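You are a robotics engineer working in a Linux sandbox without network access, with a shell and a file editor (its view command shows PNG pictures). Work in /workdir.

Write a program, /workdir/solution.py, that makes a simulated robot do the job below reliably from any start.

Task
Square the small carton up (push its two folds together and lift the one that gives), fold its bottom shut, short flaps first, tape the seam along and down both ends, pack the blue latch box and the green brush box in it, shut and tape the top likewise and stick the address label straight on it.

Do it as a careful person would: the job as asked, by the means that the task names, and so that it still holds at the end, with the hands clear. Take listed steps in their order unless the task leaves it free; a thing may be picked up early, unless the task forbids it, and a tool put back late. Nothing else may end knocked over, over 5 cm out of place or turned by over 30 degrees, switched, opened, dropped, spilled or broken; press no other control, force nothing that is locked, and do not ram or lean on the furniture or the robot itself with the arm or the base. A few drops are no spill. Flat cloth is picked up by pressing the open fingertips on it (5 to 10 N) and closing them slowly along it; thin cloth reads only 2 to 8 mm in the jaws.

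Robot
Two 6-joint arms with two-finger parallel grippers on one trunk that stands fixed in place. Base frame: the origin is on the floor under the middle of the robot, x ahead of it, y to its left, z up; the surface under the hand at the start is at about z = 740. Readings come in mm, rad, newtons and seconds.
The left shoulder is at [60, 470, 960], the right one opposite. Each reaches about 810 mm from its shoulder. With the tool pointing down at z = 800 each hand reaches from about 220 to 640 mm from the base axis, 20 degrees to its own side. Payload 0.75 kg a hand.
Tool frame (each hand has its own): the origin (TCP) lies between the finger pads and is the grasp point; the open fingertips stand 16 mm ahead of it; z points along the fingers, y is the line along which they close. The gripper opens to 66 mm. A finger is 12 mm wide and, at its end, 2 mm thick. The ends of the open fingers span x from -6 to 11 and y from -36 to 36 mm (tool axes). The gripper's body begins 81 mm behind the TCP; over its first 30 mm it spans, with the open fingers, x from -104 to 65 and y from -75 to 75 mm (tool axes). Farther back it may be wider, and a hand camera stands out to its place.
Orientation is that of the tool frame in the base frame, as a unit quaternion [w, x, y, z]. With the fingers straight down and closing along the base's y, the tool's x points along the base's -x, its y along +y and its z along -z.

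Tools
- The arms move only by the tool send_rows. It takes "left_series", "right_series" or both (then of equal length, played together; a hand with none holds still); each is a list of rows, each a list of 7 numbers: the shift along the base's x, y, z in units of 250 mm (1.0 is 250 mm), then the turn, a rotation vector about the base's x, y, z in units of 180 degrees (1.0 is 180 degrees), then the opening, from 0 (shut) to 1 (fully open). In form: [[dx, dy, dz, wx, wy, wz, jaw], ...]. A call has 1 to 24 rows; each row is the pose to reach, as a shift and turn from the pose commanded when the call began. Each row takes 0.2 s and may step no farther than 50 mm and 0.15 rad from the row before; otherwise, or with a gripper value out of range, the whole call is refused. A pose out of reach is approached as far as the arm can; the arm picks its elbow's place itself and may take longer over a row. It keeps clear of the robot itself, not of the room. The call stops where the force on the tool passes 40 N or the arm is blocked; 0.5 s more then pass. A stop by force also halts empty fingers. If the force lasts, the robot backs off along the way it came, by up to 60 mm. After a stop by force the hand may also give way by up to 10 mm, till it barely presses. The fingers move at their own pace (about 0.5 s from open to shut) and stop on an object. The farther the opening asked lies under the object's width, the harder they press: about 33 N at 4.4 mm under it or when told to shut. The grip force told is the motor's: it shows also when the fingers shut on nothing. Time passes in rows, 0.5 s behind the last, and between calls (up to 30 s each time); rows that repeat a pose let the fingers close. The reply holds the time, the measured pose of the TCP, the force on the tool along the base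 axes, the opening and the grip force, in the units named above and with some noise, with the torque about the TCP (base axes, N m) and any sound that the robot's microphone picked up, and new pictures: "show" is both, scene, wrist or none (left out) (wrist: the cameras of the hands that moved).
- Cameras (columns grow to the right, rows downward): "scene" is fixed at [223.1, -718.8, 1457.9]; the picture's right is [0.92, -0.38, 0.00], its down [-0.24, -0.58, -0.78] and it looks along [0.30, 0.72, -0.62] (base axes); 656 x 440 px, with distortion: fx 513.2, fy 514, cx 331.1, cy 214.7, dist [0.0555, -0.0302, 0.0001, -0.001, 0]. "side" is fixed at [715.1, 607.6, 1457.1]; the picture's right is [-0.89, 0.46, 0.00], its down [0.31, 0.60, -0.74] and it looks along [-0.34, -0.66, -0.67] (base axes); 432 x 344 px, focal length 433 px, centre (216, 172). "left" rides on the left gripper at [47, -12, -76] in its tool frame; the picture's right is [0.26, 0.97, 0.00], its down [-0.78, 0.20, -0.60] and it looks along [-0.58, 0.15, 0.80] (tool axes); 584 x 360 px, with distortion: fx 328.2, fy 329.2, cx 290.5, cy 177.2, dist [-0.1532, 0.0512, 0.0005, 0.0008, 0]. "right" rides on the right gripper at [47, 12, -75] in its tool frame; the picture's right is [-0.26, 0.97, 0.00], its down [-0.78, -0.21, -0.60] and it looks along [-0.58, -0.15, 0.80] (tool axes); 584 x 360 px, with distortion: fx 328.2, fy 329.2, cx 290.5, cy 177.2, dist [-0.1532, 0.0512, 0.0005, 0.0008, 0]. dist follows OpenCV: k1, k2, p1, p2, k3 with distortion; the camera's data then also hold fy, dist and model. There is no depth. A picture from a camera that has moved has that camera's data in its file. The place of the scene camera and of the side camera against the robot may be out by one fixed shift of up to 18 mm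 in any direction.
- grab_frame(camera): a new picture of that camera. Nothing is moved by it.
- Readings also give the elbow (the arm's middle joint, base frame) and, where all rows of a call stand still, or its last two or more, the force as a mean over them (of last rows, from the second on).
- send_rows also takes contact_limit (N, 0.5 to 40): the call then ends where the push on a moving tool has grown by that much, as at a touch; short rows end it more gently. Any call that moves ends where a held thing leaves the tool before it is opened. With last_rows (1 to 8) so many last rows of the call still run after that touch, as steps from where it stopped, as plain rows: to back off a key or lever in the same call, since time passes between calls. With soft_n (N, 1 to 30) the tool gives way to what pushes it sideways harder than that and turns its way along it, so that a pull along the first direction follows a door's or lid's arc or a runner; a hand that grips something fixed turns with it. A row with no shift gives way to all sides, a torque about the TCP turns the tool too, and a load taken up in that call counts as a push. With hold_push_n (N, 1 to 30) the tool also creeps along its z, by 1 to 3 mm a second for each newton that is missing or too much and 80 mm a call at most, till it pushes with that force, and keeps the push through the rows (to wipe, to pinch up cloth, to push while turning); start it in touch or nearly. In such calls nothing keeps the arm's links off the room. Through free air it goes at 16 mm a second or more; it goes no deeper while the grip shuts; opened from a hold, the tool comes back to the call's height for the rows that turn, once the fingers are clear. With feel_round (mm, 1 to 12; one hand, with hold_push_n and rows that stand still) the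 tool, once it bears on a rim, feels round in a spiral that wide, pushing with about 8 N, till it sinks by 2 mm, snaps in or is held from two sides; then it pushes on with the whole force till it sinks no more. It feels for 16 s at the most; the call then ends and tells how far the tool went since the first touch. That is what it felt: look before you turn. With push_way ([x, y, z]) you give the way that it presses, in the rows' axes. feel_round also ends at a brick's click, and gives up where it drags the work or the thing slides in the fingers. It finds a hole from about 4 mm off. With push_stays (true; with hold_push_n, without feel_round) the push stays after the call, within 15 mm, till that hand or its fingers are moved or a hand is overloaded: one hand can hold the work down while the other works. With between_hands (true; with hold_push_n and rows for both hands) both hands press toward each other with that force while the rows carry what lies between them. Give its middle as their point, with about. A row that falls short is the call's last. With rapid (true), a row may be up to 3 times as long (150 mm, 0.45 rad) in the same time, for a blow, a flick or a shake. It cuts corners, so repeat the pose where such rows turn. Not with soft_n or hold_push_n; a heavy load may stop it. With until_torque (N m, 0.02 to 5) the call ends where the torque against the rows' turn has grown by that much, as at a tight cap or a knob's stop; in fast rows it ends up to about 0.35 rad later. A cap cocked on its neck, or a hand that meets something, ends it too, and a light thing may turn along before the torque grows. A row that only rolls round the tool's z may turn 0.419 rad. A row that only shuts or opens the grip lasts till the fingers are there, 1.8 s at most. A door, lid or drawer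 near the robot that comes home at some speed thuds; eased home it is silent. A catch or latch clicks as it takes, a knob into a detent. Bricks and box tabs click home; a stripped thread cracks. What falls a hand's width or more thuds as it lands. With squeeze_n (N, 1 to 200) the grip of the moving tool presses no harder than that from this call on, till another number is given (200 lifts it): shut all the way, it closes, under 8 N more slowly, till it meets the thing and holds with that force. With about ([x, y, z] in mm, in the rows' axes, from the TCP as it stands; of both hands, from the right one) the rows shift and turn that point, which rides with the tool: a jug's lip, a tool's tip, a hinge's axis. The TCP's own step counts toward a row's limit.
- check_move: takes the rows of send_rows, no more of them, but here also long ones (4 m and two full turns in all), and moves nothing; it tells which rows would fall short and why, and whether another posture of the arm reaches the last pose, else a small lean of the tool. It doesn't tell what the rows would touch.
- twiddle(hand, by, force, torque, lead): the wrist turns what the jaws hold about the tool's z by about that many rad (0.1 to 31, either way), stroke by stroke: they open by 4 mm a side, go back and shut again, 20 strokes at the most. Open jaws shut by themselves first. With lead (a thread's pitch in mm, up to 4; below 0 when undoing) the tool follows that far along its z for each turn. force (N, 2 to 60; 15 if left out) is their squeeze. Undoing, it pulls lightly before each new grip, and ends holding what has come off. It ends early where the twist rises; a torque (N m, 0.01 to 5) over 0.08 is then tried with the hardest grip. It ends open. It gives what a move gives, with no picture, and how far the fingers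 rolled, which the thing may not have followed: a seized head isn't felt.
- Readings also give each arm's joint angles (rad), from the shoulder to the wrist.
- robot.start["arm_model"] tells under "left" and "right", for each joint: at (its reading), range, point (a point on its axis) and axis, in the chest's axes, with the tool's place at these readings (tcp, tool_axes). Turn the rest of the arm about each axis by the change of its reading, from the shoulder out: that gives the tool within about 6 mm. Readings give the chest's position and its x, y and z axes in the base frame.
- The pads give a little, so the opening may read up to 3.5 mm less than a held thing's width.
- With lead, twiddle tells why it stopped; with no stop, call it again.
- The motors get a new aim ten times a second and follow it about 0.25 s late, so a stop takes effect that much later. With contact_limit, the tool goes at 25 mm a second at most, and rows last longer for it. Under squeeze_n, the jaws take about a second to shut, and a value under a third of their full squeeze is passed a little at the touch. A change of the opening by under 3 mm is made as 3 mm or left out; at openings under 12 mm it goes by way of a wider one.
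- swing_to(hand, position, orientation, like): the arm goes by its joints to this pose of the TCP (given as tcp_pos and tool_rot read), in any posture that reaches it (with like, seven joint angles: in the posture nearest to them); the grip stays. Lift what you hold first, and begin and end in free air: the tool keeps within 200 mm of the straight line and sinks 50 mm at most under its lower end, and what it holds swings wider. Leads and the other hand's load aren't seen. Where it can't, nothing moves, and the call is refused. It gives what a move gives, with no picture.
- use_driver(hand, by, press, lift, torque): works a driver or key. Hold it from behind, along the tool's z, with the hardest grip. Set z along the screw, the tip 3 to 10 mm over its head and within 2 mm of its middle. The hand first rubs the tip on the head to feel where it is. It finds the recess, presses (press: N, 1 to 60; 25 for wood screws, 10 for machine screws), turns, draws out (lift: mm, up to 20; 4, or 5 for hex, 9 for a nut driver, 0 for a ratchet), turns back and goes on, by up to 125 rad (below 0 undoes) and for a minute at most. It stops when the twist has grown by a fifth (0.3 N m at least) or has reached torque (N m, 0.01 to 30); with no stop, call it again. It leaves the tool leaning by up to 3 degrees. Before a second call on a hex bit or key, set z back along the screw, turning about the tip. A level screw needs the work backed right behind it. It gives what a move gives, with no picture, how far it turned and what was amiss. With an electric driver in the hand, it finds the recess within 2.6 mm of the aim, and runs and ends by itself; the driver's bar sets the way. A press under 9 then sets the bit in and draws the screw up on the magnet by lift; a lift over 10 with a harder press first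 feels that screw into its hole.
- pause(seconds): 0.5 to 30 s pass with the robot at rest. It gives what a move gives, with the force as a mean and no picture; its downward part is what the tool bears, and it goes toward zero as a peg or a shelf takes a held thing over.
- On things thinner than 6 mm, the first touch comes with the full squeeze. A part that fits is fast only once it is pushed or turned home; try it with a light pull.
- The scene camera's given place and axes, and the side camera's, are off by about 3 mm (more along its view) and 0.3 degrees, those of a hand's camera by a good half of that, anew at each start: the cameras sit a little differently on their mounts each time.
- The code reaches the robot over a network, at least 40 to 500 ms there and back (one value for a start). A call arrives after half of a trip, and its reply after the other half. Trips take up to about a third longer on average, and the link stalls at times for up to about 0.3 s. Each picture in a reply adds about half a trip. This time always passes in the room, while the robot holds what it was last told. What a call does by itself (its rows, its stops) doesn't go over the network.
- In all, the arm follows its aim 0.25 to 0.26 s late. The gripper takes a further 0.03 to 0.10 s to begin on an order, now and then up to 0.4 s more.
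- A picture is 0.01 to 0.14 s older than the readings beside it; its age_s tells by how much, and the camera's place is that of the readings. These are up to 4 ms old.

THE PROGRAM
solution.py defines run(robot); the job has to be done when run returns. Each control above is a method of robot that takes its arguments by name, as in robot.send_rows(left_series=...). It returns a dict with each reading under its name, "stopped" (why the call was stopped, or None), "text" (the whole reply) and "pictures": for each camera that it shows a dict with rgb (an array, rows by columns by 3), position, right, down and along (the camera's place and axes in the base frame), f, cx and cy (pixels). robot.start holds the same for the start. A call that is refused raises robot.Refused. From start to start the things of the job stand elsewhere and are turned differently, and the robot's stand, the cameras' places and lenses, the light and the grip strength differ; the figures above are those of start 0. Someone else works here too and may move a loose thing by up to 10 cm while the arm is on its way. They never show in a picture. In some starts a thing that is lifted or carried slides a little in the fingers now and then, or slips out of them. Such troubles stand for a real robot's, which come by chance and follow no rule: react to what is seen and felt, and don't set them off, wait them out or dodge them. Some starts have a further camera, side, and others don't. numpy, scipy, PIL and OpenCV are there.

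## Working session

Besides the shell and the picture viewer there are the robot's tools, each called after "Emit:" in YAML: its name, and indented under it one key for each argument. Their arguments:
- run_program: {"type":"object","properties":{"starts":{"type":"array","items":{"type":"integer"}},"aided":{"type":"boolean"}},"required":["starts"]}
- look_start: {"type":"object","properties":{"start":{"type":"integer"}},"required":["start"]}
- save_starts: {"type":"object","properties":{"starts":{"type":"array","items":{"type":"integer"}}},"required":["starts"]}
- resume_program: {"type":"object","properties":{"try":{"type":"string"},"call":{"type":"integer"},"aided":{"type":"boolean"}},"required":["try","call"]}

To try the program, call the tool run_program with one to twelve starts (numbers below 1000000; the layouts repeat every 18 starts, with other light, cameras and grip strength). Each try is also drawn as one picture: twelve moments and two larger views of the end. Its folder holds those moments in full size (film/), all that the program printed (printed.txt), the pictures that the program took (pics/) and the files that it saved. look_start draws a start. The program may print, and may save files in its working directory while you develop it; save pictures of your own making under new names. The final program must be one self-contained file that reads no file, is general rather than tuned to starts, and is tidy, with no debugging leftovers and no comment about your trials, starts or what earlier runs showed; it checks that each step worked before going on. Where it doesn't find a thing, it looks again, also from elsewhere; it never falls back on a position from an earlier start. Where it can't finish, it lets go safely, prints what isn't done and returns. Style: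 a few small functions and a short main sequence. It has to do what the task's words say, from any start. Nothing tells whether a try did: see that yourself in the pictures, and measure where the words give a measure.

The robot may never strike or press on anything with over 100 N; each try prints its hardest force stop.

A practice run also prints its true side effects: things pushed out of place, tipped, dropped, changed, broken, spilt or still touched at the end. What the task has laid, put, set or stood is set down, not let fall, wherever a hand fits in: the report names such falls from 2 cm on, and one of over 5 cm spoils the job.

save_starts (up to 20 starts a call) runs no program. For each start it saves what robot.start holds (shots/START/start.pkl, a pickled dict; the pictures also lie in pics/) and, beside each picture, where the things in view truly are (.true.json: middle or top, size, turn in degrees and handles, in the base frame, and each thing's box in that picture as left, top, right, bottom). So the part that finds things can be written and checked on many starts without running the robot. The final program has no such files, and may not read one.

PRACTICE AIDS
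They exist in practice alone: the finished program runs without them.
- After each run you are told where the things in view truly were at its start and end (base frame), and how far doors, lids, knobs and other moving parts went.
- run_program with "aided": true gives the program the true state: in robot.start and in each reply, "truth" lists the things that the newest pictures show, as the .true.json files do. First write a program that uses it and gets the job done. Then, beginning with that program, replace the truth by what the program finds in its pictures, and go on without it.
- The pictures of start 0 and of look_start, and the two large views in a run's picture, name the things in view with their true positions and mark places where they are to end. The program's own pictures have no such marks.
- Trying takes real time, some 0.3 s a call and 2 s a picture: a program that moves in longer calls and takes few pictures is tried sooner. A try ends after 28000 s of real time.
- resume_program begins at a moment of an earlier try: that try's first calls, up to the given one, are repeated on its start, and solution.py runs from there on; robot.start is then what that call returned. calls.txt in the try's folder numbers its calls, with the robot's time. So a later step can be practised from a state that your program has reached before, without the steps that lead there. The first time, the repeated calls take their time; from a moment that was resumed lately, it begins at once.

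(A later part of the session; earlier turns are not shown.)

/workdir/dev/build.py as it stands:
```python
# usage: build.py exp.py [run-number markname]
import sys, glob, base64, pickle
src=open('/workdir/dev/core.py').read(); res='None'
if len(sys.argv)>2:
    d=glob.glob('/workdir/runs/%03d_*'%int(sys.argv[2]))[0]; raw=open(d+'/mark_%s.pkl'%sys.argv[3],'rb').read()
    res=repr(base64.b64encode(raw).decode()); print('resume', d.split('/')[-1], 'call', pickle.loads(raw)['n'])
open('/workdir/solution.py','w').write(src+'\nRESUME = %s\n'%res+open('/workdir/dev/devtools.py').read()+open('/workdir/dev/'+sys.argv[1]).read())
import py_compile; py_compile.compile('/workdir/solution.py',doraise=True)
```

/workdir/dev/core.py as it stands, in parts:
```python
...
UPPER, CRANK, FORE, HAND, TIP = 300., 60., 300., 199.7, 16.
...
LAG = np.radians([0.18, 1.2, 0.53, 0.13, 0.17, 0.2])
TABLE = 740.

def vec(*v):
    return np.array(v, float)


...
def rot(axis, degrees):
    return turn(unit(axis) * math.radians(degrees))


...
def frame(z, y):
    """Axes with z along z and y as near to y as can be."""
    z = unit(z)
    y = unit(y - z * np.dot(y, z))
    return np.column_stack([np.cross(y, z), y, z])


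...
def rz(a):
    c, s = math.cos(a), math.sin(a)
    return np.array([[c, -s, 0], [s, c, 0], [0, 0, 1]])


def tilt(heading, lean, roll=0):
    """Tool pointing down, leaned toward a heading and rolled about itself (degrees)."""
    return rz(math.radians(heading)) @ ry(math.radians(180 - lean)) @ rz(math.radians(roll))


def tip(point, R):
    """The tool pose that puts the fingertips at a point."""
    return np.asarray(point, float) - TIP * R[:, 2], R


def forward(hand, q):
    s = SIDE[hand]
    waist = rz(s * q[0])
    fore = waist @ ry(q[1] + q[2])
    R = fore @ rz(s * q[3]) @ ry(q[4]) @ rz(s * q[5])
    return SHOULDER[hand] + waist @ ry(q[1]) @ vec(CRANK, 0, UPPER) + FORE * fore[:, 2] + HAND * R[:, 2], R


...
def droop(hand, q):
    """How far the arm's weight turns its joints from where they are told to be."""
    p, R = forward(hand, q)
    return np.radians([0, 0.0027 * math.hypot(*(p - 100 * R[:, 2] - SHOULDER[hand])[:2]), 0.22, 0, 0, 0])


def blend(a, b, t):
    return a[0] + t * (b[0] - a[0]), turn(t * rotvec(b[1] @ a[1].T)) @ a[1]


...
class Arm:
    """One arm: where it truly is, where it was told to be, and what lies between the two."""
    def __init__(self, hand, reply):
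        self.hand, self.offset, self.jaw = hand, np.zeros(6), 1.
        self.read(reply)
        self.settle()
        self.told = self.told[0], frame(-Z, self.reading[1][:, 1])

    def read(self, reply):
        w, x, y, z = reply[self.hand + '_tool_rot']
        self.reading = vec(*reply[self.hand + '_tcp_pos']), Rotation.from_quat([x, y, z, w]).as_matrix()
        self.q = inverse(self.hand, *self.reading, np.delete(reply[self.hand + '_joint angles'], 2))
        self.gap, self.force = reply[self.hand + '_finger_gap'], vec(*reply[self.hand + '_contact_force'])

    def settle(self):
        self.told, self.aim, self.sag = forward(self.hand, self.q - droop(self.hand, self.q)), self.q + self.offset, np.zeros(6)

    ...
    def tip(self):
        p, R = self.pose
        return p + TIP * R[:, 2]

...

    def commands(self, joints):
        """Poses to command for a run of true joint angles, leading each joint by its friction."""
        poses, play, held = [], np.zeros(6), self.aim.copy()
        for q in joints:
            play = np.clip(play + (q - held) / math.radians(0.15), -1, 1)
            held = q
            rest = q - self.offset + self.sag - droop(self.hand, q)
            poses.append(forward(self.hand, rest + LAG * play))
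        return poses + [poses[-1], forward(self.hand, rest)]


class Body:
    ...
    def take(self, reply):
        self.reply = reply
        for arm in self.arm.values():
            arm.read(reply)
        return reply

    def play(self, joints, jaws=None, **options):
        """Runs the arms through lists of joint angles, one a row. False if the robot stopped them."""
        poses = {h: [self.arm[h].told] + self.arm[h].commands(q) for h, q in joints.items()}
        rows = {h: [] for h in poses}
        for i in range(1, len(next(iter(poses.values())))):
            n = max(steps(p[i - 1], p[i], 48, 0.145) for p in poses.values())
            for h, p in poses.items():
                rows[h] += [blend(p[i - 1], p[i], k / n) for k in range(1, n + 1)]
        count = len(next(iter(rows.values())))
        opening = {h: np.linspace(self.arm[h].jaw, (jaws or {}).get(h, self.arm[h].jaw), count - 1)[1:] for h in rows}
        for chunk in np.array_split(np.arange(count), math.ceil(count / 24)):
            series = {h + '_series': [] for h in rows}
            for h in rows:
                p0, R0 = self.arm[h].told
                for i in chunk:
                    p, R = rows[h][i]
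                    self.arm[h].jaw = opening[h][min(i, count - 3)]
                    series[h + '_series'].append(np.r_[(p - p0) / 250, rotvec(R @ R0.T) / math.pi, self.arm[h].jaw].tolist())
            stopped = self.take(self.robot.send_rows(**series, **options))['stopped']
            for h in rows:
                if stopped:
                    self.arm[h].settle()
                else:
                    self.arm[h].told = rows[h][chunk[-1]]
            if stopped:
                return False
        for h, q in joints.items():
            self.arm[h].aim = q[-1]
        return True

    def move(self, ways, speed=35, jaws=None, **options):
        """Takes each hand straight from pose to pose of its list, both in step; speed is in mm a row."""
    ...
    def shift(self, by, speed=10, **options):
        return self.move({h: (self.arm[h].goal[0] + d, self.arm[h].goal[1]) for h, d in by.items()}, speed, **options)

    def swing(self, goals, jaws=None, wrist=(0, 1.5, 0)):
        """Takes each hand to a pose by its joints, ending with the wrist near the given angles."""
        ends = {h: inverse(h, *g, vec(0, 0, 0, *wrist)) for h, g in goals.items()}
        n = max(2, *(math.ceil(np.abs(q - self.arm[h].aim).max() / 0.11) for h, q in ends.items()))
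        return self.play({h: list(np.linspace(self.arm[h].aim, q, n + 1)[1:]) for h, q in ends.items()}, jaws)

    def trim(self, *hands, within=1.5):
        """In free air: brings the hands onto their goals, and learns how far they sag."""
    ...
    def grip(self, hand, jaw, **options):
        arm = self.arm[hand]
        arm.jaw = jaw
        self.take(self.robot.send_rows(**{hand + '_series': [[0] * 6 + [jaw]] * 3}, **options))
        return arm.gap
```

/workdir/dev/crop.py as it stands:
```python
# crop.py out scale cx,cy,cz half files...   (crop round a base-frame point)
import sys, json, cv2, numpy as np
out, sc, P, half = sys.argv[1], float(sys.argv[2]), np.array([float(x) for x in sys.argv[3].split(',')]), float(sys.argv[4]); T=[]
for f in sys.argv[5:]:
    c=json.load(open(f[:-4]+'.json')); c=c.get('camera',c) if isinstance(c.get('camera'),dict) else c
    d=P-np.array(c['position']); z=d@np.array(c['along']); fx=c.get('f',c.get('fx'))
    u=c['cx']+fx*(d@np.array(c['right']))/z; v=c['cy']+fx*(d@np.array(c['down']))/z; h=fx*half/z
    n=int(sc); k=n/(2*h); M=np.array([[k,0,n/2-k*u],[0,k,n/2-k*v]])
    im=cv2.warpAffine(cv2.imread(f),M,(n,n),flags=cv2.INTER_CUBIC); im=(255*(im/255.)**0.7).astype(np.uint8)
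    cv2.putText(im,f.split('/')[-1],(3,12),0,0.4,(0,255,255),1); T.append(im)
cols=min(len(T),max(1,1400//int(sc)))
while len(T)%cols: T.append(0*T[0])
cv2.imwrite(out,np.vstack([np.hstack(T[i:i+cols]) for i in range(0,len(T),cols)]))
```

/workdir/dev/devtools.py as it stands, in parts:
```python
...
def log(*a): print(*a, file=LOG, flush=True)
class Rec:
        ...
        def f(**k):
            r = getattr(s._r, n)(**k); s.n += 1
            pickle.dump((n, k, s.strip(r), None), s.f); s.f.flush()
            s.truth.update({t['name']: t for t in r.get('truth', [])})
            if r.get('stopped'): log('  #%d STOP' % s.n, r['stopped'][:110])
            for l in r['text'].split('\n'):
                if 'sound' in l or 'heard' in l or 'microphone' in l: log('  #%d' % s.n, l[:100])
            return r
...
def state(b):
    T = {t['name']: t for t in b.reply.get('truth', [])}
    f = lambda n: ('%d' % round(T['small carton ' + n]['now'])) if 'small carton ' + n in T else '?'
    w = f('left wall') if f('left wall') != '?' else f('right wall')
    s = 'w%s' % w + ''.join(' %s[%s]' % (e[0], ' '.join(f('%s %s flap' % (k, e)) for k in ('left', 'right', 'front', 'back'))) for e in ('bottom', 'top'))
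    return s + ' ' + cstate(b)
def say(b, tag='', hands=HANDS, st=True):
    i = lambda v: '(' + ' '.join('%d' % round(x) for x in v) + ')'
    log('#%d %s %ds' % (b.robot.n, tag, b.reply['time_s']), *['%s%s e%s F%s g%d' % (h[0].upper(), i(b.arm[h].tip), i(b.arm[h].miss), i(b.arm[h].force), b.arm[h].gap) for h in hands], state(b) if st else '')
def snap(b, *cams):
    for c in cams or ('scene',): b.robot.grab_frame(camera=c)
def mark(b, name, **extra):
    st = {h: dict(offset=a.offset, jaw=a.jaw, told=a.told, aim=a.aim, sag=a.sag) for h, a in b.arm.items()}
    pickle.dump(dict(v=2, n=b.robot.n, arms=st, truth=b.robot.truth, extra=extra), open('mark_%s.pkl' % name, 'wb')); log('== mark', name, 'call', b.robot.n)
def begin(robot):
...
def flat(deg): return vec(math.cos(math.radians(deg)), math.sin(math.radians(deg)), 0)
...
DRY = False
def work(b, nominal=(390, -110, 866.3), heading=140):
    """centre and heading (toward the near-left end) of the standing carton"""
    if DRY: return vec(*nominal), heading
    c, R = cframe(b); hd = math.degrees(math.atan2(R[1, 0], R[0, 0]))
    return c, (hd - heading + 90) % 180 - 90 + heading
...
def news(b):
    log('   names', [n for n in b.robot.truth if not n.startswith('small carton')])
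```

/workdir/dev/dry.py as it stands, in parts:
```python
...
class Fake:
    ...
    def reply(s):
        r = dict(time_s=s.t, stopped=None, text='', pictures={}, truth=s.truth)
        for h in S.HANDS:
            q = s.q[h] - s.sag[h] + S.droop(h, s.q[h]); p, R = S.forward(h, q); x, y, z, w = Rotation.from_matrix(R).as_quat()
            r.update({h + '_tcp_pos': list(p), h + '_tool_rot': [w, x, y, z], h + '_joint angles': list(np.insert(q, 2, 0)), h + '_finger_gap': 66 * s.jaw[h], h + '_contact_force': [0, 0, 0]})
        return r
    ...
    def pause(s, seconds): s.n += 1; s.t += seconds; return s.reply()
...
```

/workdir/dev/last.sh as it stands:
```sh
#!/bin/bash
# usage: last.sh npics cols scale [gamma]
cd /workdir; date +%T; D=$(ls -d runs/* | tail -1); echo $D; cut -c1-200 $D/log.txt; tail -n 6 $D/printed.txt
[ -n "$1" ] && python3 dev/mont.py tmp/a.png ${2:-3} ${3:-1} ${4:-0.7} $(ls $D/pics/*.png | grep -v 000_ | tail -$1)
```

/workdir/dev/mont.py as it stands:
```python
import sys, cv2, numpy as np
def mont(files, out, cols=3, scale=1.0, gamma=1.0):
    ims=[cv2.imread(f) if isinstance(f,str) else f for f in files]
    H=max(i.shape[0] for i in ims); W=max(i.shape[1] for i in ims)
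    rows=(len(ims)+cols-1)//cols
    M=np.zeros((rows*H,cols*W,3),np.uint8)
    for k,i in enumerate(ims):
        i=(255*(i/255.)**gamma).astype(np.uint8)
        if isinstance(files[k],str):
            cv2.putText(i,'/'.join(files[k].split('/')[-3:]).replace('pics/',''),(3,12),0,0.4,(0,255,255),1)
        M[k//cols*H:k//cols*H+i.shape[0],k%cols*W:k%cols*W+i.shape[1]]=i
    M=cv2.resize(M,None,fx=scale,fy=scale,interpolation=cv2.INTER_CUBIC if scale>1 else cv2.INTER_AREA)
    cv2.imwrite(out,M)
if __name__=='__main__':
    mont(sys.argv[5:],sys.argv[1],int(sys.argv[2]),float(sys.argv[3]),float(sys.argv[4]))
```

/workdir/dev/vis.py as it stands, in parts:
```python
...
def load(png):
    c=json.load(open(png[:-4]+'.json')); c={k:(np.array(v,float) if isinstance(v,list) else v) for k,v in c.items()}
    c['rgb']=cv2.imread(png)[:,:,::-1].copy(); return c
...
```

```bash
cd /workdir; python3 - <<'E'
s=open('/workdir/dev/core.py').read()
s=s.replace("TABLE = 740.","GIVE = np.radians([0.3, 0.26, 0.17, 0.7, 0.5, 3.3]) / 1000\nTABLE = 740.")
s=s.replace('''def blend(a, b, t):''','''def give(hand, q, force, local):
    """How far the joints must be told past their angles for a point of the tool to exert a force."""
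    if not force.any():
        return np.zeros(6)
    places = [p + R @ local for p, R in (forward(hand, q + d) for d in np.vstack([np.zeros(6), 1e-5 * np.eye(6)]))]
    return GIVE * ((np.array(places[1:]) - places[0]) @ force) / 1e-5


def blend(a, b, t):''')
s=s.replace('''np.zeros(6), 1.
        self.read''','''np.zeros(6), 1.
        self.push, self.point, self.weight, self.mass = np.zeros(3), TIP * Z, 0., np.zeros(3)
        self.read''')
s=s.replace('''    def commands(self, joints):
        """Poses to command for a run of true joint angles, leading each joint by its friction."""
        poses, play, held = [], np.zeros(6), self.aim.copy()
        for q in joints:''','''    def commands(self, joints, push):
        """Poses to command for a run of true joint angles, leading each joint by its friction and its load."""
        poses, play, held = [], np.zeros(6), self.aim.copy()
        for q, force in zip(joints, np.linspace(self.push, push, len(joints) + 1)[1:]):''')
s=s.replace('''droop(self.hand, q)
            poses.append''','''droop(self.hand, q)
            rest += give(self.hand, q, force, self.point) + give(self.hand, q, self.weight * Z, self.mass)
            poses.append''')
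s=s.replace('''        return poses + [poses[-1]''','''        self.push = push
        return poses + [poses[-1]''')
s=s.replace("def play(self, joints, jaws=None, **options):","def play(self, joints, jaws=None, push=None, **options):")
s=s.replace("self.arm[h].commands(q) for","self.arm[h].commands(q, (push or {}).get(h, self.arm[h].push)) for")
open('/workdir/dev/core.py','w').write(s)
s=open('/workdir/dev/devtools.py').read()
s=s.replace("aim=a.aim, sag=a.sag)","aim=a.aim, sag=a.sag, push=a.push, point=a.point, weight=a.weight, mass=a.mass)")
open('/workdir/dev/devtools.py','w').write(s)
E
cat > dev/gun.py <<'E'
SKEW = 34
GRIP = vec(-190, 31, -2), rot(Y, -SKEW) @ frame(-Z, -Y)
def gun_hand(p, G): return p + G @ GRIP[0], G @ GRIP[1]
def gun_axes(f, g): return np.column_stack([f, Z, np.cross(f, Z)]) @ rz(-math.radians(g))
def in_tool(p): return GRIP[1].T @ (p - GRIP[0])
def gun_true(b):
    t = {t['name']: t for t in b.reply['truth']}.get('yellow tape gun')
    if not t or DRY: return ''
    p, R = b.right.pose; G = R @ GRIP[1].T; o = p - G @ GRIP[0]
    ce, ha = G.T @ (vec(*t['centre']) - o), G.T @ (vec(*t['handles'][0]) - o); a = ce - ha
    return '   gun off %s skew %+.1f gamma %+.1f T%s' % (ha - vec(-235, 33.5, 0), -math.degrees(math.atan2(a[2], a[0])), 10.3 - math.degrees(math.atan2(a[1], math.hypot(a[0], a[2]))), np.round(1000 * G.T @ vec(*b.reply.get('right_wrist_torque', (0, 0, 0)))))
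def take_gun(b, o, G, f, to):
    r = b.right; up = lambda z: gun_hand(o + z * Z, G)
    b.swing({'right': up(110)}, {'right': 1}, wrist=(0, 1, 2.5)); b.move({'right': up(45)}, 25); b.trim('right'); b.move({'right': up(0)}, 10); b.grip('right', 0); say(b, 'grip', ['right'], 0); log(gun_true(b))
    r.weight, r.mass, r.point = 4., in_tool(vec(-115, 48, 0)), in_tool(vec(0, 0, 0))
    b.move({'right': up(60)}, 8); say(b, 'lift', ['right'], 0); log(gun_true(b))
    p = up(280)[0]; yaw = math.degrees(math.atan2(f[1], f[0]) - math.atan2(G[1, 1], G[0, 1])); G1 = G @ rot(Y, 45)
    b.move({'right': [(up(170)[0], G @ GRIP[1]), (p, G1 @ GRIP[1])]}, 20); say(b, 'pitched', ['right'], 0); log(gun_true(b))
    b.move({'right': [(p + t * (to[0] + 30 * Z - p) * vec(.7, .7, 1), rot(Z, yaw * t) @ G1 @ GRIP[1]) for t in (.25, .5, .75, 1)] + [to]}, 15); b.trim('right'); say(b, 'upright', ['right'], 0); log(gun_true(b))
E
cat > dev/e15.py <<'E'
def run(robot):
    b = begin(robot)
    for a in b.arm.values(): a.settle()
    snap(b, 'scene'); c, hd = work(b, (368, -65, 866.3), 136); d = flat(hd); f = -d; zt = c[2] + 54.2
    G = rz(math.radians(10)); o = vec(459, -476, 769) - G @ vec(-141.5, 50.5, 0)
    T = lambda a, z, g: gun_hand(vec(c[0], c[1], zt + z) + a * d, gun_axes(f, g))
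    take_gun(b, o, G, f, T(-170, -30, 88)); snap(b, 'scene', 'side')
    H = lambda up: tip(vec(c[0], c[1], zt + up) + 10 * d, tilt(hd + 180, 40, 180))
    b.swing({'left': H(85)}, {'left': 1}); b.trim('left'); b.move({'left': H(35)}, 10); b.move({'left': H(0)}, 5, {'left': .5}, push={'left': -16 * Z}); say(b, 'roof', ['left']); mark(b, 'roof', c=c, hd=hd)
    b.move({'right': T(-145, -55, 85)}, 15); b.trim('right'); b.move({'right': T(-125.5, -55, 85)}, 4, push={'right': 4 * d}); say(b, 'wall'); log(gun_true(b)); snap(b, 'scene')
    b.move({'right': T(-125.5, -8, 88)}, 5); say(b, 'up'); snap(b, 'scene'); log(gun_true(b))
    b.move({'right': [T(-121, 6, 90), T(-108, 12, 93)]}, 4, push={'right': 3 * d - 6 * Z}); say(b, 'corner'); log(gun_true(b))
    b.move({'right': T(-60, 12, 97)}, 5, push={'right': 2 * d - 10 * Z}); say(b, 'on top'); snap(b, 'scene', 'side'); log(gun_true(b)); news(b); mark(b, 'ontop', c=c, hd=hd)
E
sed -i "s#+open('/workdir/dev/'+sys.argv\[1\]).read())#+''.join(open('/workdir/dev/'+f).read() for f in sys.argv[1].split('+')))#" dev/build.py; python3 dev/build.py gun.py+e15.py 28 longs; python3 dev/dry.py v
```

```text
resume 028_start13 call 84
#86 {} r[-13  -4 140  51  16 115]
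#87 {'right jump': 3, 'right singular': 0} r[-13   9 143 113  13  51]
#88 {} r[-13  19 142 142  19  21]
#89 {} r[-13  19 142 142  19  21]
#90 {'right singular': 0} r[-13   5 142  98  12  67]
#91 {'right jump': 1} r[ -4   4  85   0  99 167]
#92 {'right q6': 111} r[ 11   9  71  13  95 286]
#93 {'right q6': 163} r[ 25   0 100  39  27 315]
#94 {'right q6': 140} r[ 25   0 100  38  27 315]
#95 {'right q6': 140} r[ 25   0 100  38  28 315]
#98 {} l[ 54  23  71  10  52 -23]
#99 {} l[  64   23   72  -15   48 -152]
#100 {} l[  64   25   79  -18   40 -148]
#101 {} l[  64   30   83  -21   36 -144]
#102 {'right q6': 146} r[ 31  -1 106  32  19 321]
#103 {'right q6': 156} r[ 35  -1 107  26  18 331]
#105 {'right q6': 158} r[ 32  -3 100  26  28 333]
#107 {'right q6': 158} r[ 31  -2  97  30  33 332]
#108 {'right q6': 163} r[ 35  -3  99  28  31 337]
dry ok: 57 s, calls 110
```

```bash
cd /workdir; sed -i "s/yaw = math.degrees(math.atan2(f\[1\], f\[0\]) - math.atan2(G\[1, 1\], G\[0, 1\]));/yaw = math.degrees(math.atan2(f[1], f[0]) - math.atan2(G[1, 1], G[0, 1])) % 360;/" dev/gun.py; python3 dev/build.py gun.py+e15.py 28 longs; python3 dev/dry.py v
```

```text
resume 028_start13 call 84
#86 {} r[-13  -4 140  51  16 115]
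#87 {'right jump': 3, 'right singular': 0} r[-13   9 143 113  13  51]
#88 {} r[-13  19 142 142  19  21]
#89 {} r[-13  19 142 142  19  21]
#90 {'right singular': 0} r[-13   5 142  98  12  67]
#91 {'right jump': 1} r[ -4   4  85   0  99 167]
#92 {} r[19  4 78 -6 88 48]
#93 {} r[ 25   0 100  39  27 -45]
#94 {} r[ 25   0 100  38  27 -45]
#95 {} r[ 25   0 100  38  28 -45]
#98 {} l[ 54  23  71  10  52 -23]
#99 {} l[  64   23   72  -15   48 -152]
#100 {} l[  64   25   79  -18   40 -148]
#101 {} l[  64   30   83  -21   36 -144]
#102 {} r[ 31  -1 106  32  19 -39]
#103 {} r[ 35  -1 107  26  18 -29]
#105 {} r[ 32  -3 100  26  28 -27]
#107 {} r[ 31  -2  97  30  33 -28]
#108 {} r[ 35  -3  99  28  31 -23]
dry ok: 59 s, calls 110
```

Emit:
resume_program:
  try: "028_start13"
  call: 84
  aided: true

```text
start 13: the program ran to its end; ended at 265 s after 29 calls; force stops 0; side effects: spares carton back bottom is still touched; spares carton front bottom is still touched; spares gun is still touched; picture: runs/030_start13/film.png
truly, at the start (base frame, mm): small carton middle [445.0, -55.0, 742.0], turned -90.0 degrees; blue latch box middle [562.0, 100.0, 760.0], turned -76.0 degrees; small carton inside top [400.0, -55.0, 818.0], turned -90.0 degrees; green brush box middle [321.0, 248.0, 756.0], turned -106.0 degrees; address label middle [550.0, 220.0, 815.0], turned -90.0 degrees; label feeder middle [576.0, 220.0, 777.0], turned -90.0 degrees; small carton back bottom flap middle [356.0, -205.0, 751.0], turned to 0.0 degrees (shut 90.0, open 0.0); small carton front bottom flap middle [356.0, -55.0, 742.0], turned to 0.0 degrees (shut 90.0, open 0.0); small carton left bottom flap middle [360.0, -20.0, 748.0], turned to 0.0 degrees (shut 90.0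, open 0.0); small carton left wall middle [445.0, -20.0, 748.0], turned to 2.0 degrees (shut 90.0, open 0.0); small carton back wall middle [445.0, -205.0, 751.0], turned to 178.0 degrees (shut 90.0, open 0.0); small carton left top flap middle [530.0, -20.0, 748.0], turned to 0.0 degrees (shut 90.0, open 0.0); small carton back top flap middle [534.0, -205.0, 751.0], turned to 0.0 degrees (shut 90.0, open 0.0); small carton front top flap middle [534.0, -55.0, 742.0], turned to 0.0 degrees (shut 90.0, open 0.0)
truly, at the end (base frame, mm): small carton middle [419.0, -10.0, 866.0], turned 136.0 degrees; blue latch box middle [563.0, 113.0, 760.0], turned -89.0 degrees; green brush box middle [321.0, 248.0, 756.0], turned -106.0 degrees; address label middle [550.0, 220.0, 815.0], turned -90.0 degrees; small carton front bottom flap middle [392.0, -38.0, 917.0], turned to 90.5 degrees (shut 90.0, open 0.0); small carton back bottom flap middle [341.0, -96.0, 917.0], turned to 90.4 degrees (shut 90.0, open 0.0); small carton right bottom flap middle [314.0, -14.0, 910.0], turned to 94.2 degrees (shut 90.0, open 0.0); yellow tape gun middle [479.0, -163.0, 1074.0], turned 5.0 degrees; small carton left bottom flap middle [418.0, -119.0, 912.0], turned to 92.1 degrees (shut 90.0, open 0.0); small carton back wall middle [314.0, -123.0, 866.0], turned to 88.5 degrees (shut 90.0, open 0.0); small carton left wall middle [446.0, -145.0, 866.0], turned to 91.5 degrees (shut 90.0, open 0.0); small carton front top flap middle [419.0, -10.0, 778.0], turned to 0.2 degrees (shut 90.0, open 0.0); small carton back top flap middle [315.0, -121.0, 778.0], turned to 2.8 degrees (shut 90.0, open 0.0); small carton left top flap middle [446.0, -145.0, 781.0], turned to 0.8 degrees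 (shut 90.0, open 0.0); label feeder middle [576.0, 220.0, 777.0], turned -90.0 degrees
truly, parts that move: small carton back bottom flap turns from 90 (shut) to 0 (open) degrees: 0 at the start, 0 to 90.4 on the way, 90.4 at the end; small carton front bottom flap turns from 90 (shut) to 0 (open) degrees: 0 at the start, 0 to 90.5 on the way, 90.5 at the end; small carton left bottom flap turns from 90 (shut) to 0 (open) degrees: 0 at the start, 0 to 92.1 on the way, 92.1 at the end; small carton left wall turns from 90 (shut) to 0 (open) degrees: 2 at the start, 2 to 91.5 on the way, 91.5 at the end; small carton back wall turns from 90 (shut) to 0 (open) degrees: 178 at the start, 88.5 to 178 on the way, 88.5 at the end; small carton left top flap turns from 90 (shut) to 0 (open) degrees: 0 at the start, 0 to 0.8 on the way, 0.8 at the end; small carton back top flap turns from 90 (shut) to 0 (open) degrees: 0 at the start, 0 to 3.1 on the way, 2.8 at the end; small carton front top flap turns from 90 (shut) to 0 (open) degrees: 0 at the start, -0.1 to 1.3 on the way, 0.2 at the end
```

```bash
cd /workdir; sh dev/last.sh; ls runs/030*/pics/*.png | xargs -n1 basename | tr '\n' ' '
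```

```text
21:22:27
runs/030_start13
#89 grip 207s R(423 -502 753) e(0 0 -1) F(2 -1 1) g21 
   gun off [0.3 1.6 0.5] skew -0.0 gamma +0.6 T[ -8. 296. -21.]
#90 lift 209s R(423 -501 814) e(0 1 0) F(0 1 -4) g21 
   gun off [ 0.5  2.1 -0.8] skew +0.1 gamma +0.6 T[-162.  404.  -61.]
#91 pitched 214s R(411 -504 1031) e(-1 1 0) F(-3 0 -7) g21 
   gun off [-1.5  2.3 -1.5] skew -0.6 gamma +0.2 T[-100.  -52.  -57.]
#95 upright 227s R(519 -190 1071) e(0 -1 -1) F(2 1 -5) g21 
   gun off [ 2.2 -4.5  1.3] skew +6.5 gamma +0.5 T[ 50.  21. -63.]
#103 roof 247s L(360 -58 920) e(-1 0 -1) F(-1 -1 16) g33 w91 b[92 94 90 90] t[1 ? 0 3] c(366 -67 866) h-43 e1z0.00 e2z0.00 e3z-1.00
== mark roof call 103
#106 wall 253s L(360 -58 920) e(-1 0 -1) F(0 -1 16) g33 R(481 -153 1050) e(1 -1 1) F(3 -1 -6) g21 w91 b[92 94 90 90] t[1 ? 0 3] c(366 -66 866) h-43 e1z0.00 e2z0.00 e3z-1.00
   gun off [ 3.2 -4.2  1.5] skew +6.1 gamma -0.5 T[100. 100. 566.]
#108 up 257s L(360 -58 920) e(-1 0 -1) F(0 -1 15) g33 R(488 -160 1093) e(0 -1 -1) F(2 -3 -6) g21 w91 b[92 94 90 90] t[1 ? 0 3] c(366 -66 866) h-43 e1z0.00 e2z0.00 e3z-1.00
   gun off [ 3.1 -5.7  1.1] skew +6.3 gamma -1.0 T[ 87. 122. 580.]
#110 corner 260s L(360 -58 920) e(-1 0 -1) F(1 -2 15) g33 R(487 -160 1110) e(1 -3 -1) F(3 -2 1) g21 w91 b[92 94 90 90] t[1 ? 0 3] c(366 -66 866) h-43 e1z0.00 e2z0.00 e3z-1.00
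   gun off [ 3.5 -6.1  2.2] skew +6.9 gamma -1.6 T[ -28. -189.  598.]
#111 on top 263s L(360 -57 920) e(-1 1 -1) F(0 -2 14) g33 R(468 -145 1114) e(8 -12 6) F(6 -6 7) g23 w91 b[92 94 90 90] t[1 ? 0 3] c(366 -66 866) h-43 e1z0.00 e2z0.00 e3z-1.00
   gun off [  4.2 -10.3   1.1] skew +6.5 gamma -7.2 T[ -98. -145. 1317.]
   names ['blue latch box', 'green brush box', 'address label', 'label feeder', 'yellow tape gun', 'carton leaflet']
== mark ontop call 113
118_side.png 119_scene.png 132_scene.png 133_side.png 145_scene.png 147_scene.png 150_scene.png 151_side.png 
```

```bash
cd /workdir; R=runs/030_start13/pics; python3 dev/crop.py tmp/a.png 460 430,-125,930 170 $R/132_scene.png $R/145_scene.png $R/147_scene.png $R/150_scene.png $R/133_side.png $R/151_side.png
```

```text
(no output)
```

View /workdir/tmp/a.png

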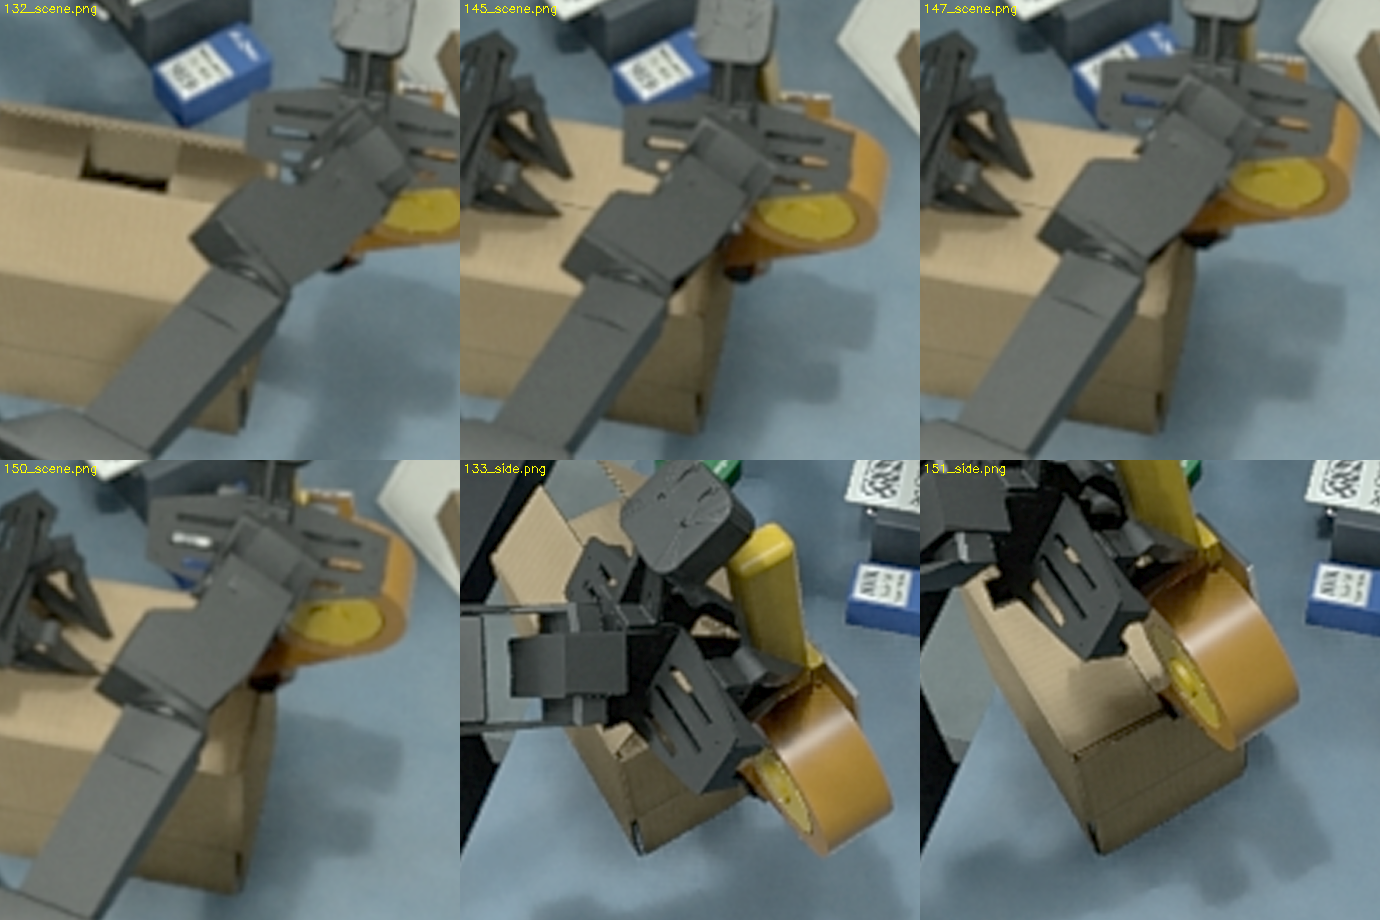

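```bash
cd /workdir
sed -i 's/^SKEW = 34/SKEW = 40.5/' dev/gun.py; cat > dev/e16.py <<'E'
def run(robot):
    b = begin(robot); r = b.right; r.mass, r.point = in_tool(vec(-115, 48, 0)), in_tool(vec(0, 0, 0))
    snap(b, 'scene'); c, hd = vec(366, -66, 866.3), 136; d = flat(hd); f = -d; zt = c[2] + 54.2
    T = lambda a, z, g: gun_hand(vec(c[0], c[1], zt + z) + a * d, gun_axes(f, g))
    def go(tag, pts, speed, push, cams=()):
        b.move({'right': [T(*p) for p in pts]}, speed, push={'right': push}); say(b, tag, ['right'], 0); log(gun_true(b), state(b)); snap(b, *cams) if cams else 0
    b.move({'right': T(-150, -55, 110)}, 15); b.trim('right')
    go('wall', [(-122, -55, 110)], 4, 7 * d); b.take(b.robot.pause(seconds=1)); snap(b, 'side')
    go('up1', [(-122, -35, 110)], 4, 7 * d); go('up2', [(-122, -8, 110)], 4, 7 * d, ['side'])
    go('over', [(-122, 8, 105), (-114, 16, 100), (-95, 16, 98)], 4, 2 * d); go('press', [(-85, 12, 98)], 4, 2 * d - 12 * Z, ['side', 'scene'])
    go('on top', [(-50, 12, 100)], 5, 3 * d - 12 * Z, ['side', 'scene']); news(b); mark(b, 'ontop', c=c, hd=hd)
E
python3 dev/build.py gun.py+e16.py 30 roof; python3 dev/dry.py
```

```text
resume 030_start13 call 103
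dry ok: 23 s, calls 120
```

Emit:
resume_program:
  try: "030_start13"
  call: 103
  aided: true

```text
start 13: the program ran to its end; ended at 276 s after 16 calls; force stops 0; side effects: spares carton back bottom is still touched; spares carton front bottom is still touched; spares gun is still touched; picture: runs/031_start13/film.png
truly, at the start (base frame, mm): small carton middle [445.0, -55.0, 742.0], turned -90.0 degrees; blue latch box middle [562.0, 100.0, 760.0], turned -76.0 degrees; small carton inside top [400.0, -55.0, 818.0], turned -90.0 degrees; green brush box middle [321.0, 248.0, 756.0], turned -106.0 degrees; address label middle [550.0, 220.0, 815.0], turned -90.0 degrees; label feeder middle [576.0, 220.0, 777.0], turned -90.0 degrees; small carton back bottom flap middle [356.0, -205.0, 751.0], turned to 0.0 degrees (shut 90.0, open 0.0); small carton front bottom flap middle [356.0, -55.0, 742.0], turned to 0.0 degrees (shut 90.0, open 0.0); small carton left bottom flap middle [360.0, -20.0, 748.0], turned to 0.0 degrees (shut 90.0, open 0.0); small carton left wall middle [445.0, -20.0, 748.0], turned to 2.0 degrees (shut 90.0, open 0.0); small carton back wall middle [445.0, -205.0, 751.0], turned to 178.0 degrees (shut 90.0, open 0.0); small carton left top flap middle [530.0, -20.0, 748.0], turned to 0.0 degrees (shut 90.0, open 0.0); small carton back top flap middle [534.0, -205.0, 751.0], turned to 0.0 degrees (shut 90.0, open 0.0); small carton front top flap middle [534.0, -55.0, 742.0], turned to 0.0 degrees (shut 90.0, open 0.0)
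truly, at the end (base frame, mm): small carton middle [420.0, -9.0, 866.0], turned 136.0 degrees; blue latch box middle [563.0, 113.0, 760.0], turned -89.0 degrees; green brush box middle [321.0, 248.0, 756.0], turned -106.0 degrees; address label middle [550.0, 220.0, 815.0], turned -90.0 degrees; small carton front bottom flap middle [393.0, -36.0, 917.0], turned to 90.5 degrees (shut 90.0, open 0.0); small carton back bottom flap middle [342.0, -94.0, 917.0], turned to 90.5 degrees (shut 90.0, open 0.0); small carton right bottom flap middle [316.0, -13.0, 910.0], turned to 94.2 degrees (shut 90.0, open 0.0); yellow tape gun middle [447.0, -145.0, 1059.0], turned 147.0 degrees; small carton left bottom flap middle [420.0, -117.0, 911.0], turned to 93.1 degrees (shut 90.0, open 0.0); small carton back wall middle [315.0, -121.0, 866.0], turned to 88.7 degrees (shut 90.0, open 0.0); small carton left wall middle [448.0, -143.0, 866.0], turned to 91.3 degrees (shut 90.0, open 0.0); small carton front top flap middle [420.0, -9.0, 778.0], turned to 0.5 degrees (shut 90.0, open 0.0); small carton back top flap middle [316.0, -121.0, 778.0], turned to 1.9 degrees (shut 90.0, open 0.0); small carton left top flap middle [447.0, -143.0, 781.0], turned to 0.7 degrees (shut 90.0, open 0.0); label feeder middle [576.0, 220.0, 777.0], turned -90.0 degrees
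truly, parts that move: small carton back bottom flap turns from 90 (shut) to 0 (open) degrees: 0 at the start, 0 to 90.5 on the way, 90.5 at the end; small carton front bottom flap turns from 90 (shut) to 0 (open) degrees: 0 at the start, 0 to 90.5 on the way, 90.5 at the end; small carton left bottom flap turns from 90 (shut) to 0 (open) degrees: 0 at the start, 0 to 93.1 on the way, 93.1 at the end; small carton left wall turns from 90 (shut) to 0 (open) degrees: 2 at the start, 2 to 91.5 on the way, 91.3 at the end; small carton back wall turns from 90 (shut) to 0 (open) degrees: 178 at the start, 88.5 to 178 on the way, 88.7 at the end; small carton left top flap turns from 90 (shut) to 0 (open) degrees: 0 at the start, 0 to 0.8 on the way, 0.7 at the end; small carton back top flap turns from 90 (shut) to 0 (open) degrees: 0 at the start, 0 to 2.5 on the way, 1.9 at the end; small carton front top flap turns from 90 (shut) to 0 (open) degrees: 0 at the start, 0 to 1.3 on the way, 0.5 at the end
```

```bash
cd /workdir; sh dev/last.sh; python3 dev/crop.py tmp/a.png 460 440,-135,900 110 $(ls runs/031*/pics/*.png | tail -6)
```

```text
21:27:11
runs/031_start13
  #107 heard: rip
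#107 wall 255s R(529 -203 1022) e(0 0 -1) F(9 -2 -3) g22 
   gun off [ 0.3 -8.5 -6.3] skew -2.7 gamma -3.6 T[-132. -180. 1010.] w91 b[93 94 90 90] t[? 0 0 2] c(367 -65 866) h-43 e1z-0.00 e2z-0.00 e3z-1.00
#110 up1 259s R(528 -202 1040) e(0 2 -4) F(3 -3 -6) g22 
   gun off [ 0.4 -9.7 -6.1] skew -2.4 gamma -4.8 T[ 23. 165. 985.] w91 b[93 94 90 90] t[1 ? 0 2] c(367 -66 866) h-43 e1z0.00 e2z0.00 e3z-1.00
  #111 heard: rip
#111 up2 262s R(528 -202 1066) e(-1 2 -4) F(4 -3 -6) g22 
   gun off [  1.2 -10.4  -6.5] skew -2.2 gamma -5.1 T[  81.  227. 1028.] w91 b[93 94 90 90] t[1 ? 0 2] c(367 -66 866) h-43 e1z0.00 e2z0.00 e3z-1.00
#113 over 268s R(484 -156 1107) e(0 4 -3) F(5 1 -1) g21 
   gun off [ 1.8 -6.4 -4.8] skew -1.8 gamma -1.3 T[ -95. -165. -135.] w91 b[93 94 90 90] t[1 ? 0 2] c(367 -65 866) h-43 e1z0.00 e2z0.00 e3z-1.00
  #114 heard: rip
#114 press 270s R(474 -153 1104) e(-3 1 -2) F(0 -2 4) g21 
   gun off [ 2.  -5.1 -3.4] skew -1.3 gamma +0.1 T[  54.  293. -371.] w91 b[93 94 90 90] t[1 ? 0 2] c(367 -65 866) h-43 e1z0.00 e2z0.00 e3z-1.00
  #117 heard: rip
#117 on top 274s R(452 -131 1101) e(-4 2 -3) F(1 0 4) g21 
   gun off [ 2.  -4.2 -3.5] skew -1.2 gamma +0.7 T[  -2.   86. -317.] w91 b[93 94 90 90] t[1 ? 0 2] c(367 -65 866) h-43 e1z0.00 e2z0.00 e3z-1.00
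   names ['blue latch box', 'green brush box', 'address label', 'label feeder', 'yellow tape gun', 'carton leaflet']
== mark ontop call 119
```

View /workdir/tmp/a.png

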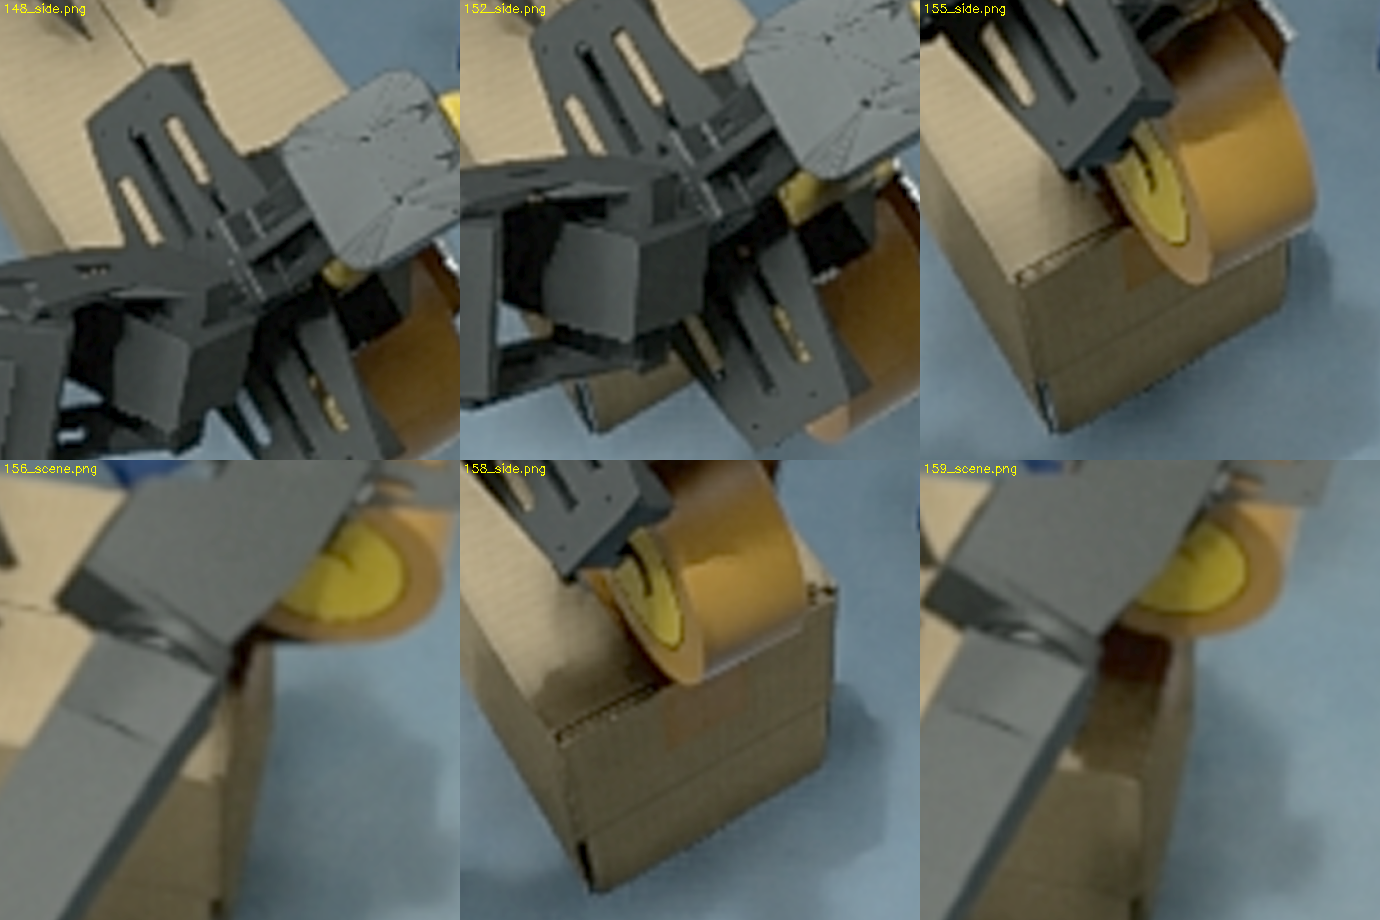

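```bash
cd /workdir
cat > dev/e17.py <<'E'
def run(robot):
    b = begin(robot); r = b.right
    snap(b, 'scene'); c, hd = vec(367, -65, 866.3), 137; d = flat(hd); n = flat(hd - 90); f = -d; zt = c[2] + 54.2; o = vec(c[0], c[1], zt)
    T = lambda a, z, g: gun_hand(o + z * Z + a * d, gun_axes(f, g))
    def go(tag, pts, speed, push, cams=()):
        b.move({'right': [T(*p) for p in pts]}, speed, push={'right': push}); say(b, tag, ['right'], 0); log(gun_true(b), state(b)); snap(b, *cams) if cams else 0
    b.shift({'left': 25 * Z}, 10, push={'left': 0 * Z}); say(b, 'off', ['left'])
    S = lambda up, out=0: tip(o + up * Z + (60 + out) * n + 10 * d, tilt(hd + 120, 50, 180))
    b.move({'left': [S(40, 5), S(12)]}, 15, {'left': 0}); b.move({'left': S(0)}, 4, push={'left': -16 * Z}); say(b, 'side', ['left'])
    go('mid', [(20, 12, 100)], 8, 2 * d - 12 * Z); go('end', [(95, 12, 90)], 8, 2 * d - 12 * Z, ['side', 'scene'])
    go('tilt', [(104, 12, 60)], 8, 2 * d - 8 * Z); go('corner', [(116, 8, 45), (123, -2, 38), (125, -12, 33)], 4, -5 * d - 2 * Z, ['scene'])
    go('down', [(124, -55, 30)], 5, -7 * d - 2 * Z, ['scene', 'side']); mark(b, 'down')
    for g in (45, 55, 65, 75, 85): go('cut%d' % g, [(125, -55 - (g - 30) / 5, g)], 6, -4 * d - 2 * Z)
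    go('back', [(150, -66, 80)], 4, 0 * d, ['scene']); go('away', [(175, -40, 85)], 10, 0 * d, ['scene', 'side']); news(b); mark(b, 'cut')
E
python3 dev/build.py gun.py+e17.py 31 ontop; python3 dev/dry.py
```

```text
resume 031_start13 call 119
#122 {'left q6': 96} l[  39   32   76   58   58 -271]
#123 {'left q6': 98} l[  39   35   78   58   57 -272]
dry ok: 49 s, calls 144
```

Emit:
resume_program:
  try: "031_start13"
  call: 119
  aided: true

```text
start 13: the program ran to its end; ended at 322 s after 26 calls; force stops 0; side effects: spares gun is still touched; picture: runs/032_start13/film.png
truly, at the start (base frame, mm): small carton middle [445.0, -55.0, 742.0], turned -90.0 degrees; blue latch box middle [562.0, 100.0, 760.0], turned -76.0 degrees; small carton inside top [400.0, -55.0, 818.0], turned -90.0 degrees; green brush box middle [321.0, 248.0, 756.0], turned -106.0 degrees; address label middle [550.0, 220.0, 815.0], turned -90.0 degrees; label feeder middle [576.0, 220.0, 777.0], turned -90.0 degrees; small carton back bottom flap middle [356.0, -205.0, 751.0], turned to 0.0 degrees (shut 90.0, open 0.0); small carton front bottom flap middle [356.0, -55.0, 742.0], turned to 0.0 degrees (shut 90.0, open 0.0); small carton left bottom flap middle [360.0, -20.0, 748.0], turned to 0.0 degrees (shut 90.0, open 0.0); small carton left wall middle [445.0, -20.0, 748.0], turned to 2.0 degrees (shut 90.0, open 0.0); small carton back wall middle [445.0, -205.0, 751.0], turned to 178.0 degrees (shut 90.0, open 0.0); small carton left top flap middle [530.0, -20.0, 748.0], turned to 0.0 degrees (shut 90.0, open 0.0); small carton back top flap middle [534.0, -205.0, 751.0], turned to 0.0 degrees (shut 90.0, open 0.0); small carton front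 top flap middle [534.0, -55.0, 742.0], turned to 0.0 degrees (shut 90.0, open 0.0)
truly, at the end (base frame, mm): blue latch box middle [563.0, 113.0, 760.0], turned -89.0 degrees; small carton inside top [368.0, -62.0, 911.0], turned 135.0 degrees; green brush box middle [321.0, 248.0, 756.0], turned -106.0 degrees; address label middle [550.0, 220.0, 815.0], turned -90.0 degrees; small carton front bottom flap middle [395.0, -34.0, 917.0], turned to 90.5 degrees (shut 90.0, open 0.0); small carton right bottom flap middle [317.0, -11.0, 910.0], turned to 94.5 degrees (shut 90.0, open 0.0); small carton back bottom flap middle [343.0, -92.0, 917.0], turned to 90.3 degrees (shut 90.0, open 0.0); yellow tape gun middle [377.0, -71.0, 1117.0], turned -163.0 degrees; small carton left bottom flap middle [421.0, -115.0, 912.0], turned to 91.8 degrees (shut 90.0, open 0.0); small carton right wall middle [289.0, 15.0, 866.0], turned to 91.3 degrees (shut 90.0, open 0.0); small carton back wall middle [316.0, -119.0, 866.0], turned to 88.7 degrees (shut 90.0, open 0.0); small carton left wall middle [449.0, -142.0, 866.0], turned to 91.3 degrees (shut 90.0, open 0.0); small carton back top flap middle [316.0, -119.0, 778.0], turned to -0.4 degrees (shut 90.0, open 0.0); small carton left top flap middle [448.0, -141.0, 782.0], turned to 0.7 degrees (shut 90.0, open 0.0); label feeder middle [576.0, 220.0, 777.0], turned -90.0 degrees
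truly, parts that move: small carton back bottom flap turns from 90 (shut) to 0 (open) degrees: 0 at the start, 0 to 90.5 on the way, 90.3 at the end; small carton front bottom flap turns from 90 (shut) to 0 (open) degrees: 0 at the start, 0 to 90.5 on the way, 90.5 at the end; small carton left bottom flap turns from 90 (shut) to 0 (open) degrees: 0 at the start, 0 to 93.1 on the way, 91.8 at the end; small carton left wall turns from 90 (shut) to 0 (open) degrees: 2 at the start, 2 to 91.3 on the way, 91.3 at the end; small carton back wall turns from 90 (shut) to 0 (open) degrees: 178 at the start, 88.7 to 178 on the way, 88.7 at the end; small carton left top flap turns from 90 (shut) to 0 (open) degrees: 0 at the start, 0 to 0.8 on the way, 0.7 at the end; small carton back top flap turns from 90 (shut) to 0 (open) degrees: 0 at the start, -1 to 4.6 on the way, -0.4 at the end; small carton front top flap turns from 90 (shut) to 0 (open) degrees: 0 at the start, 0 to 0 on the way, 0 at the end
```

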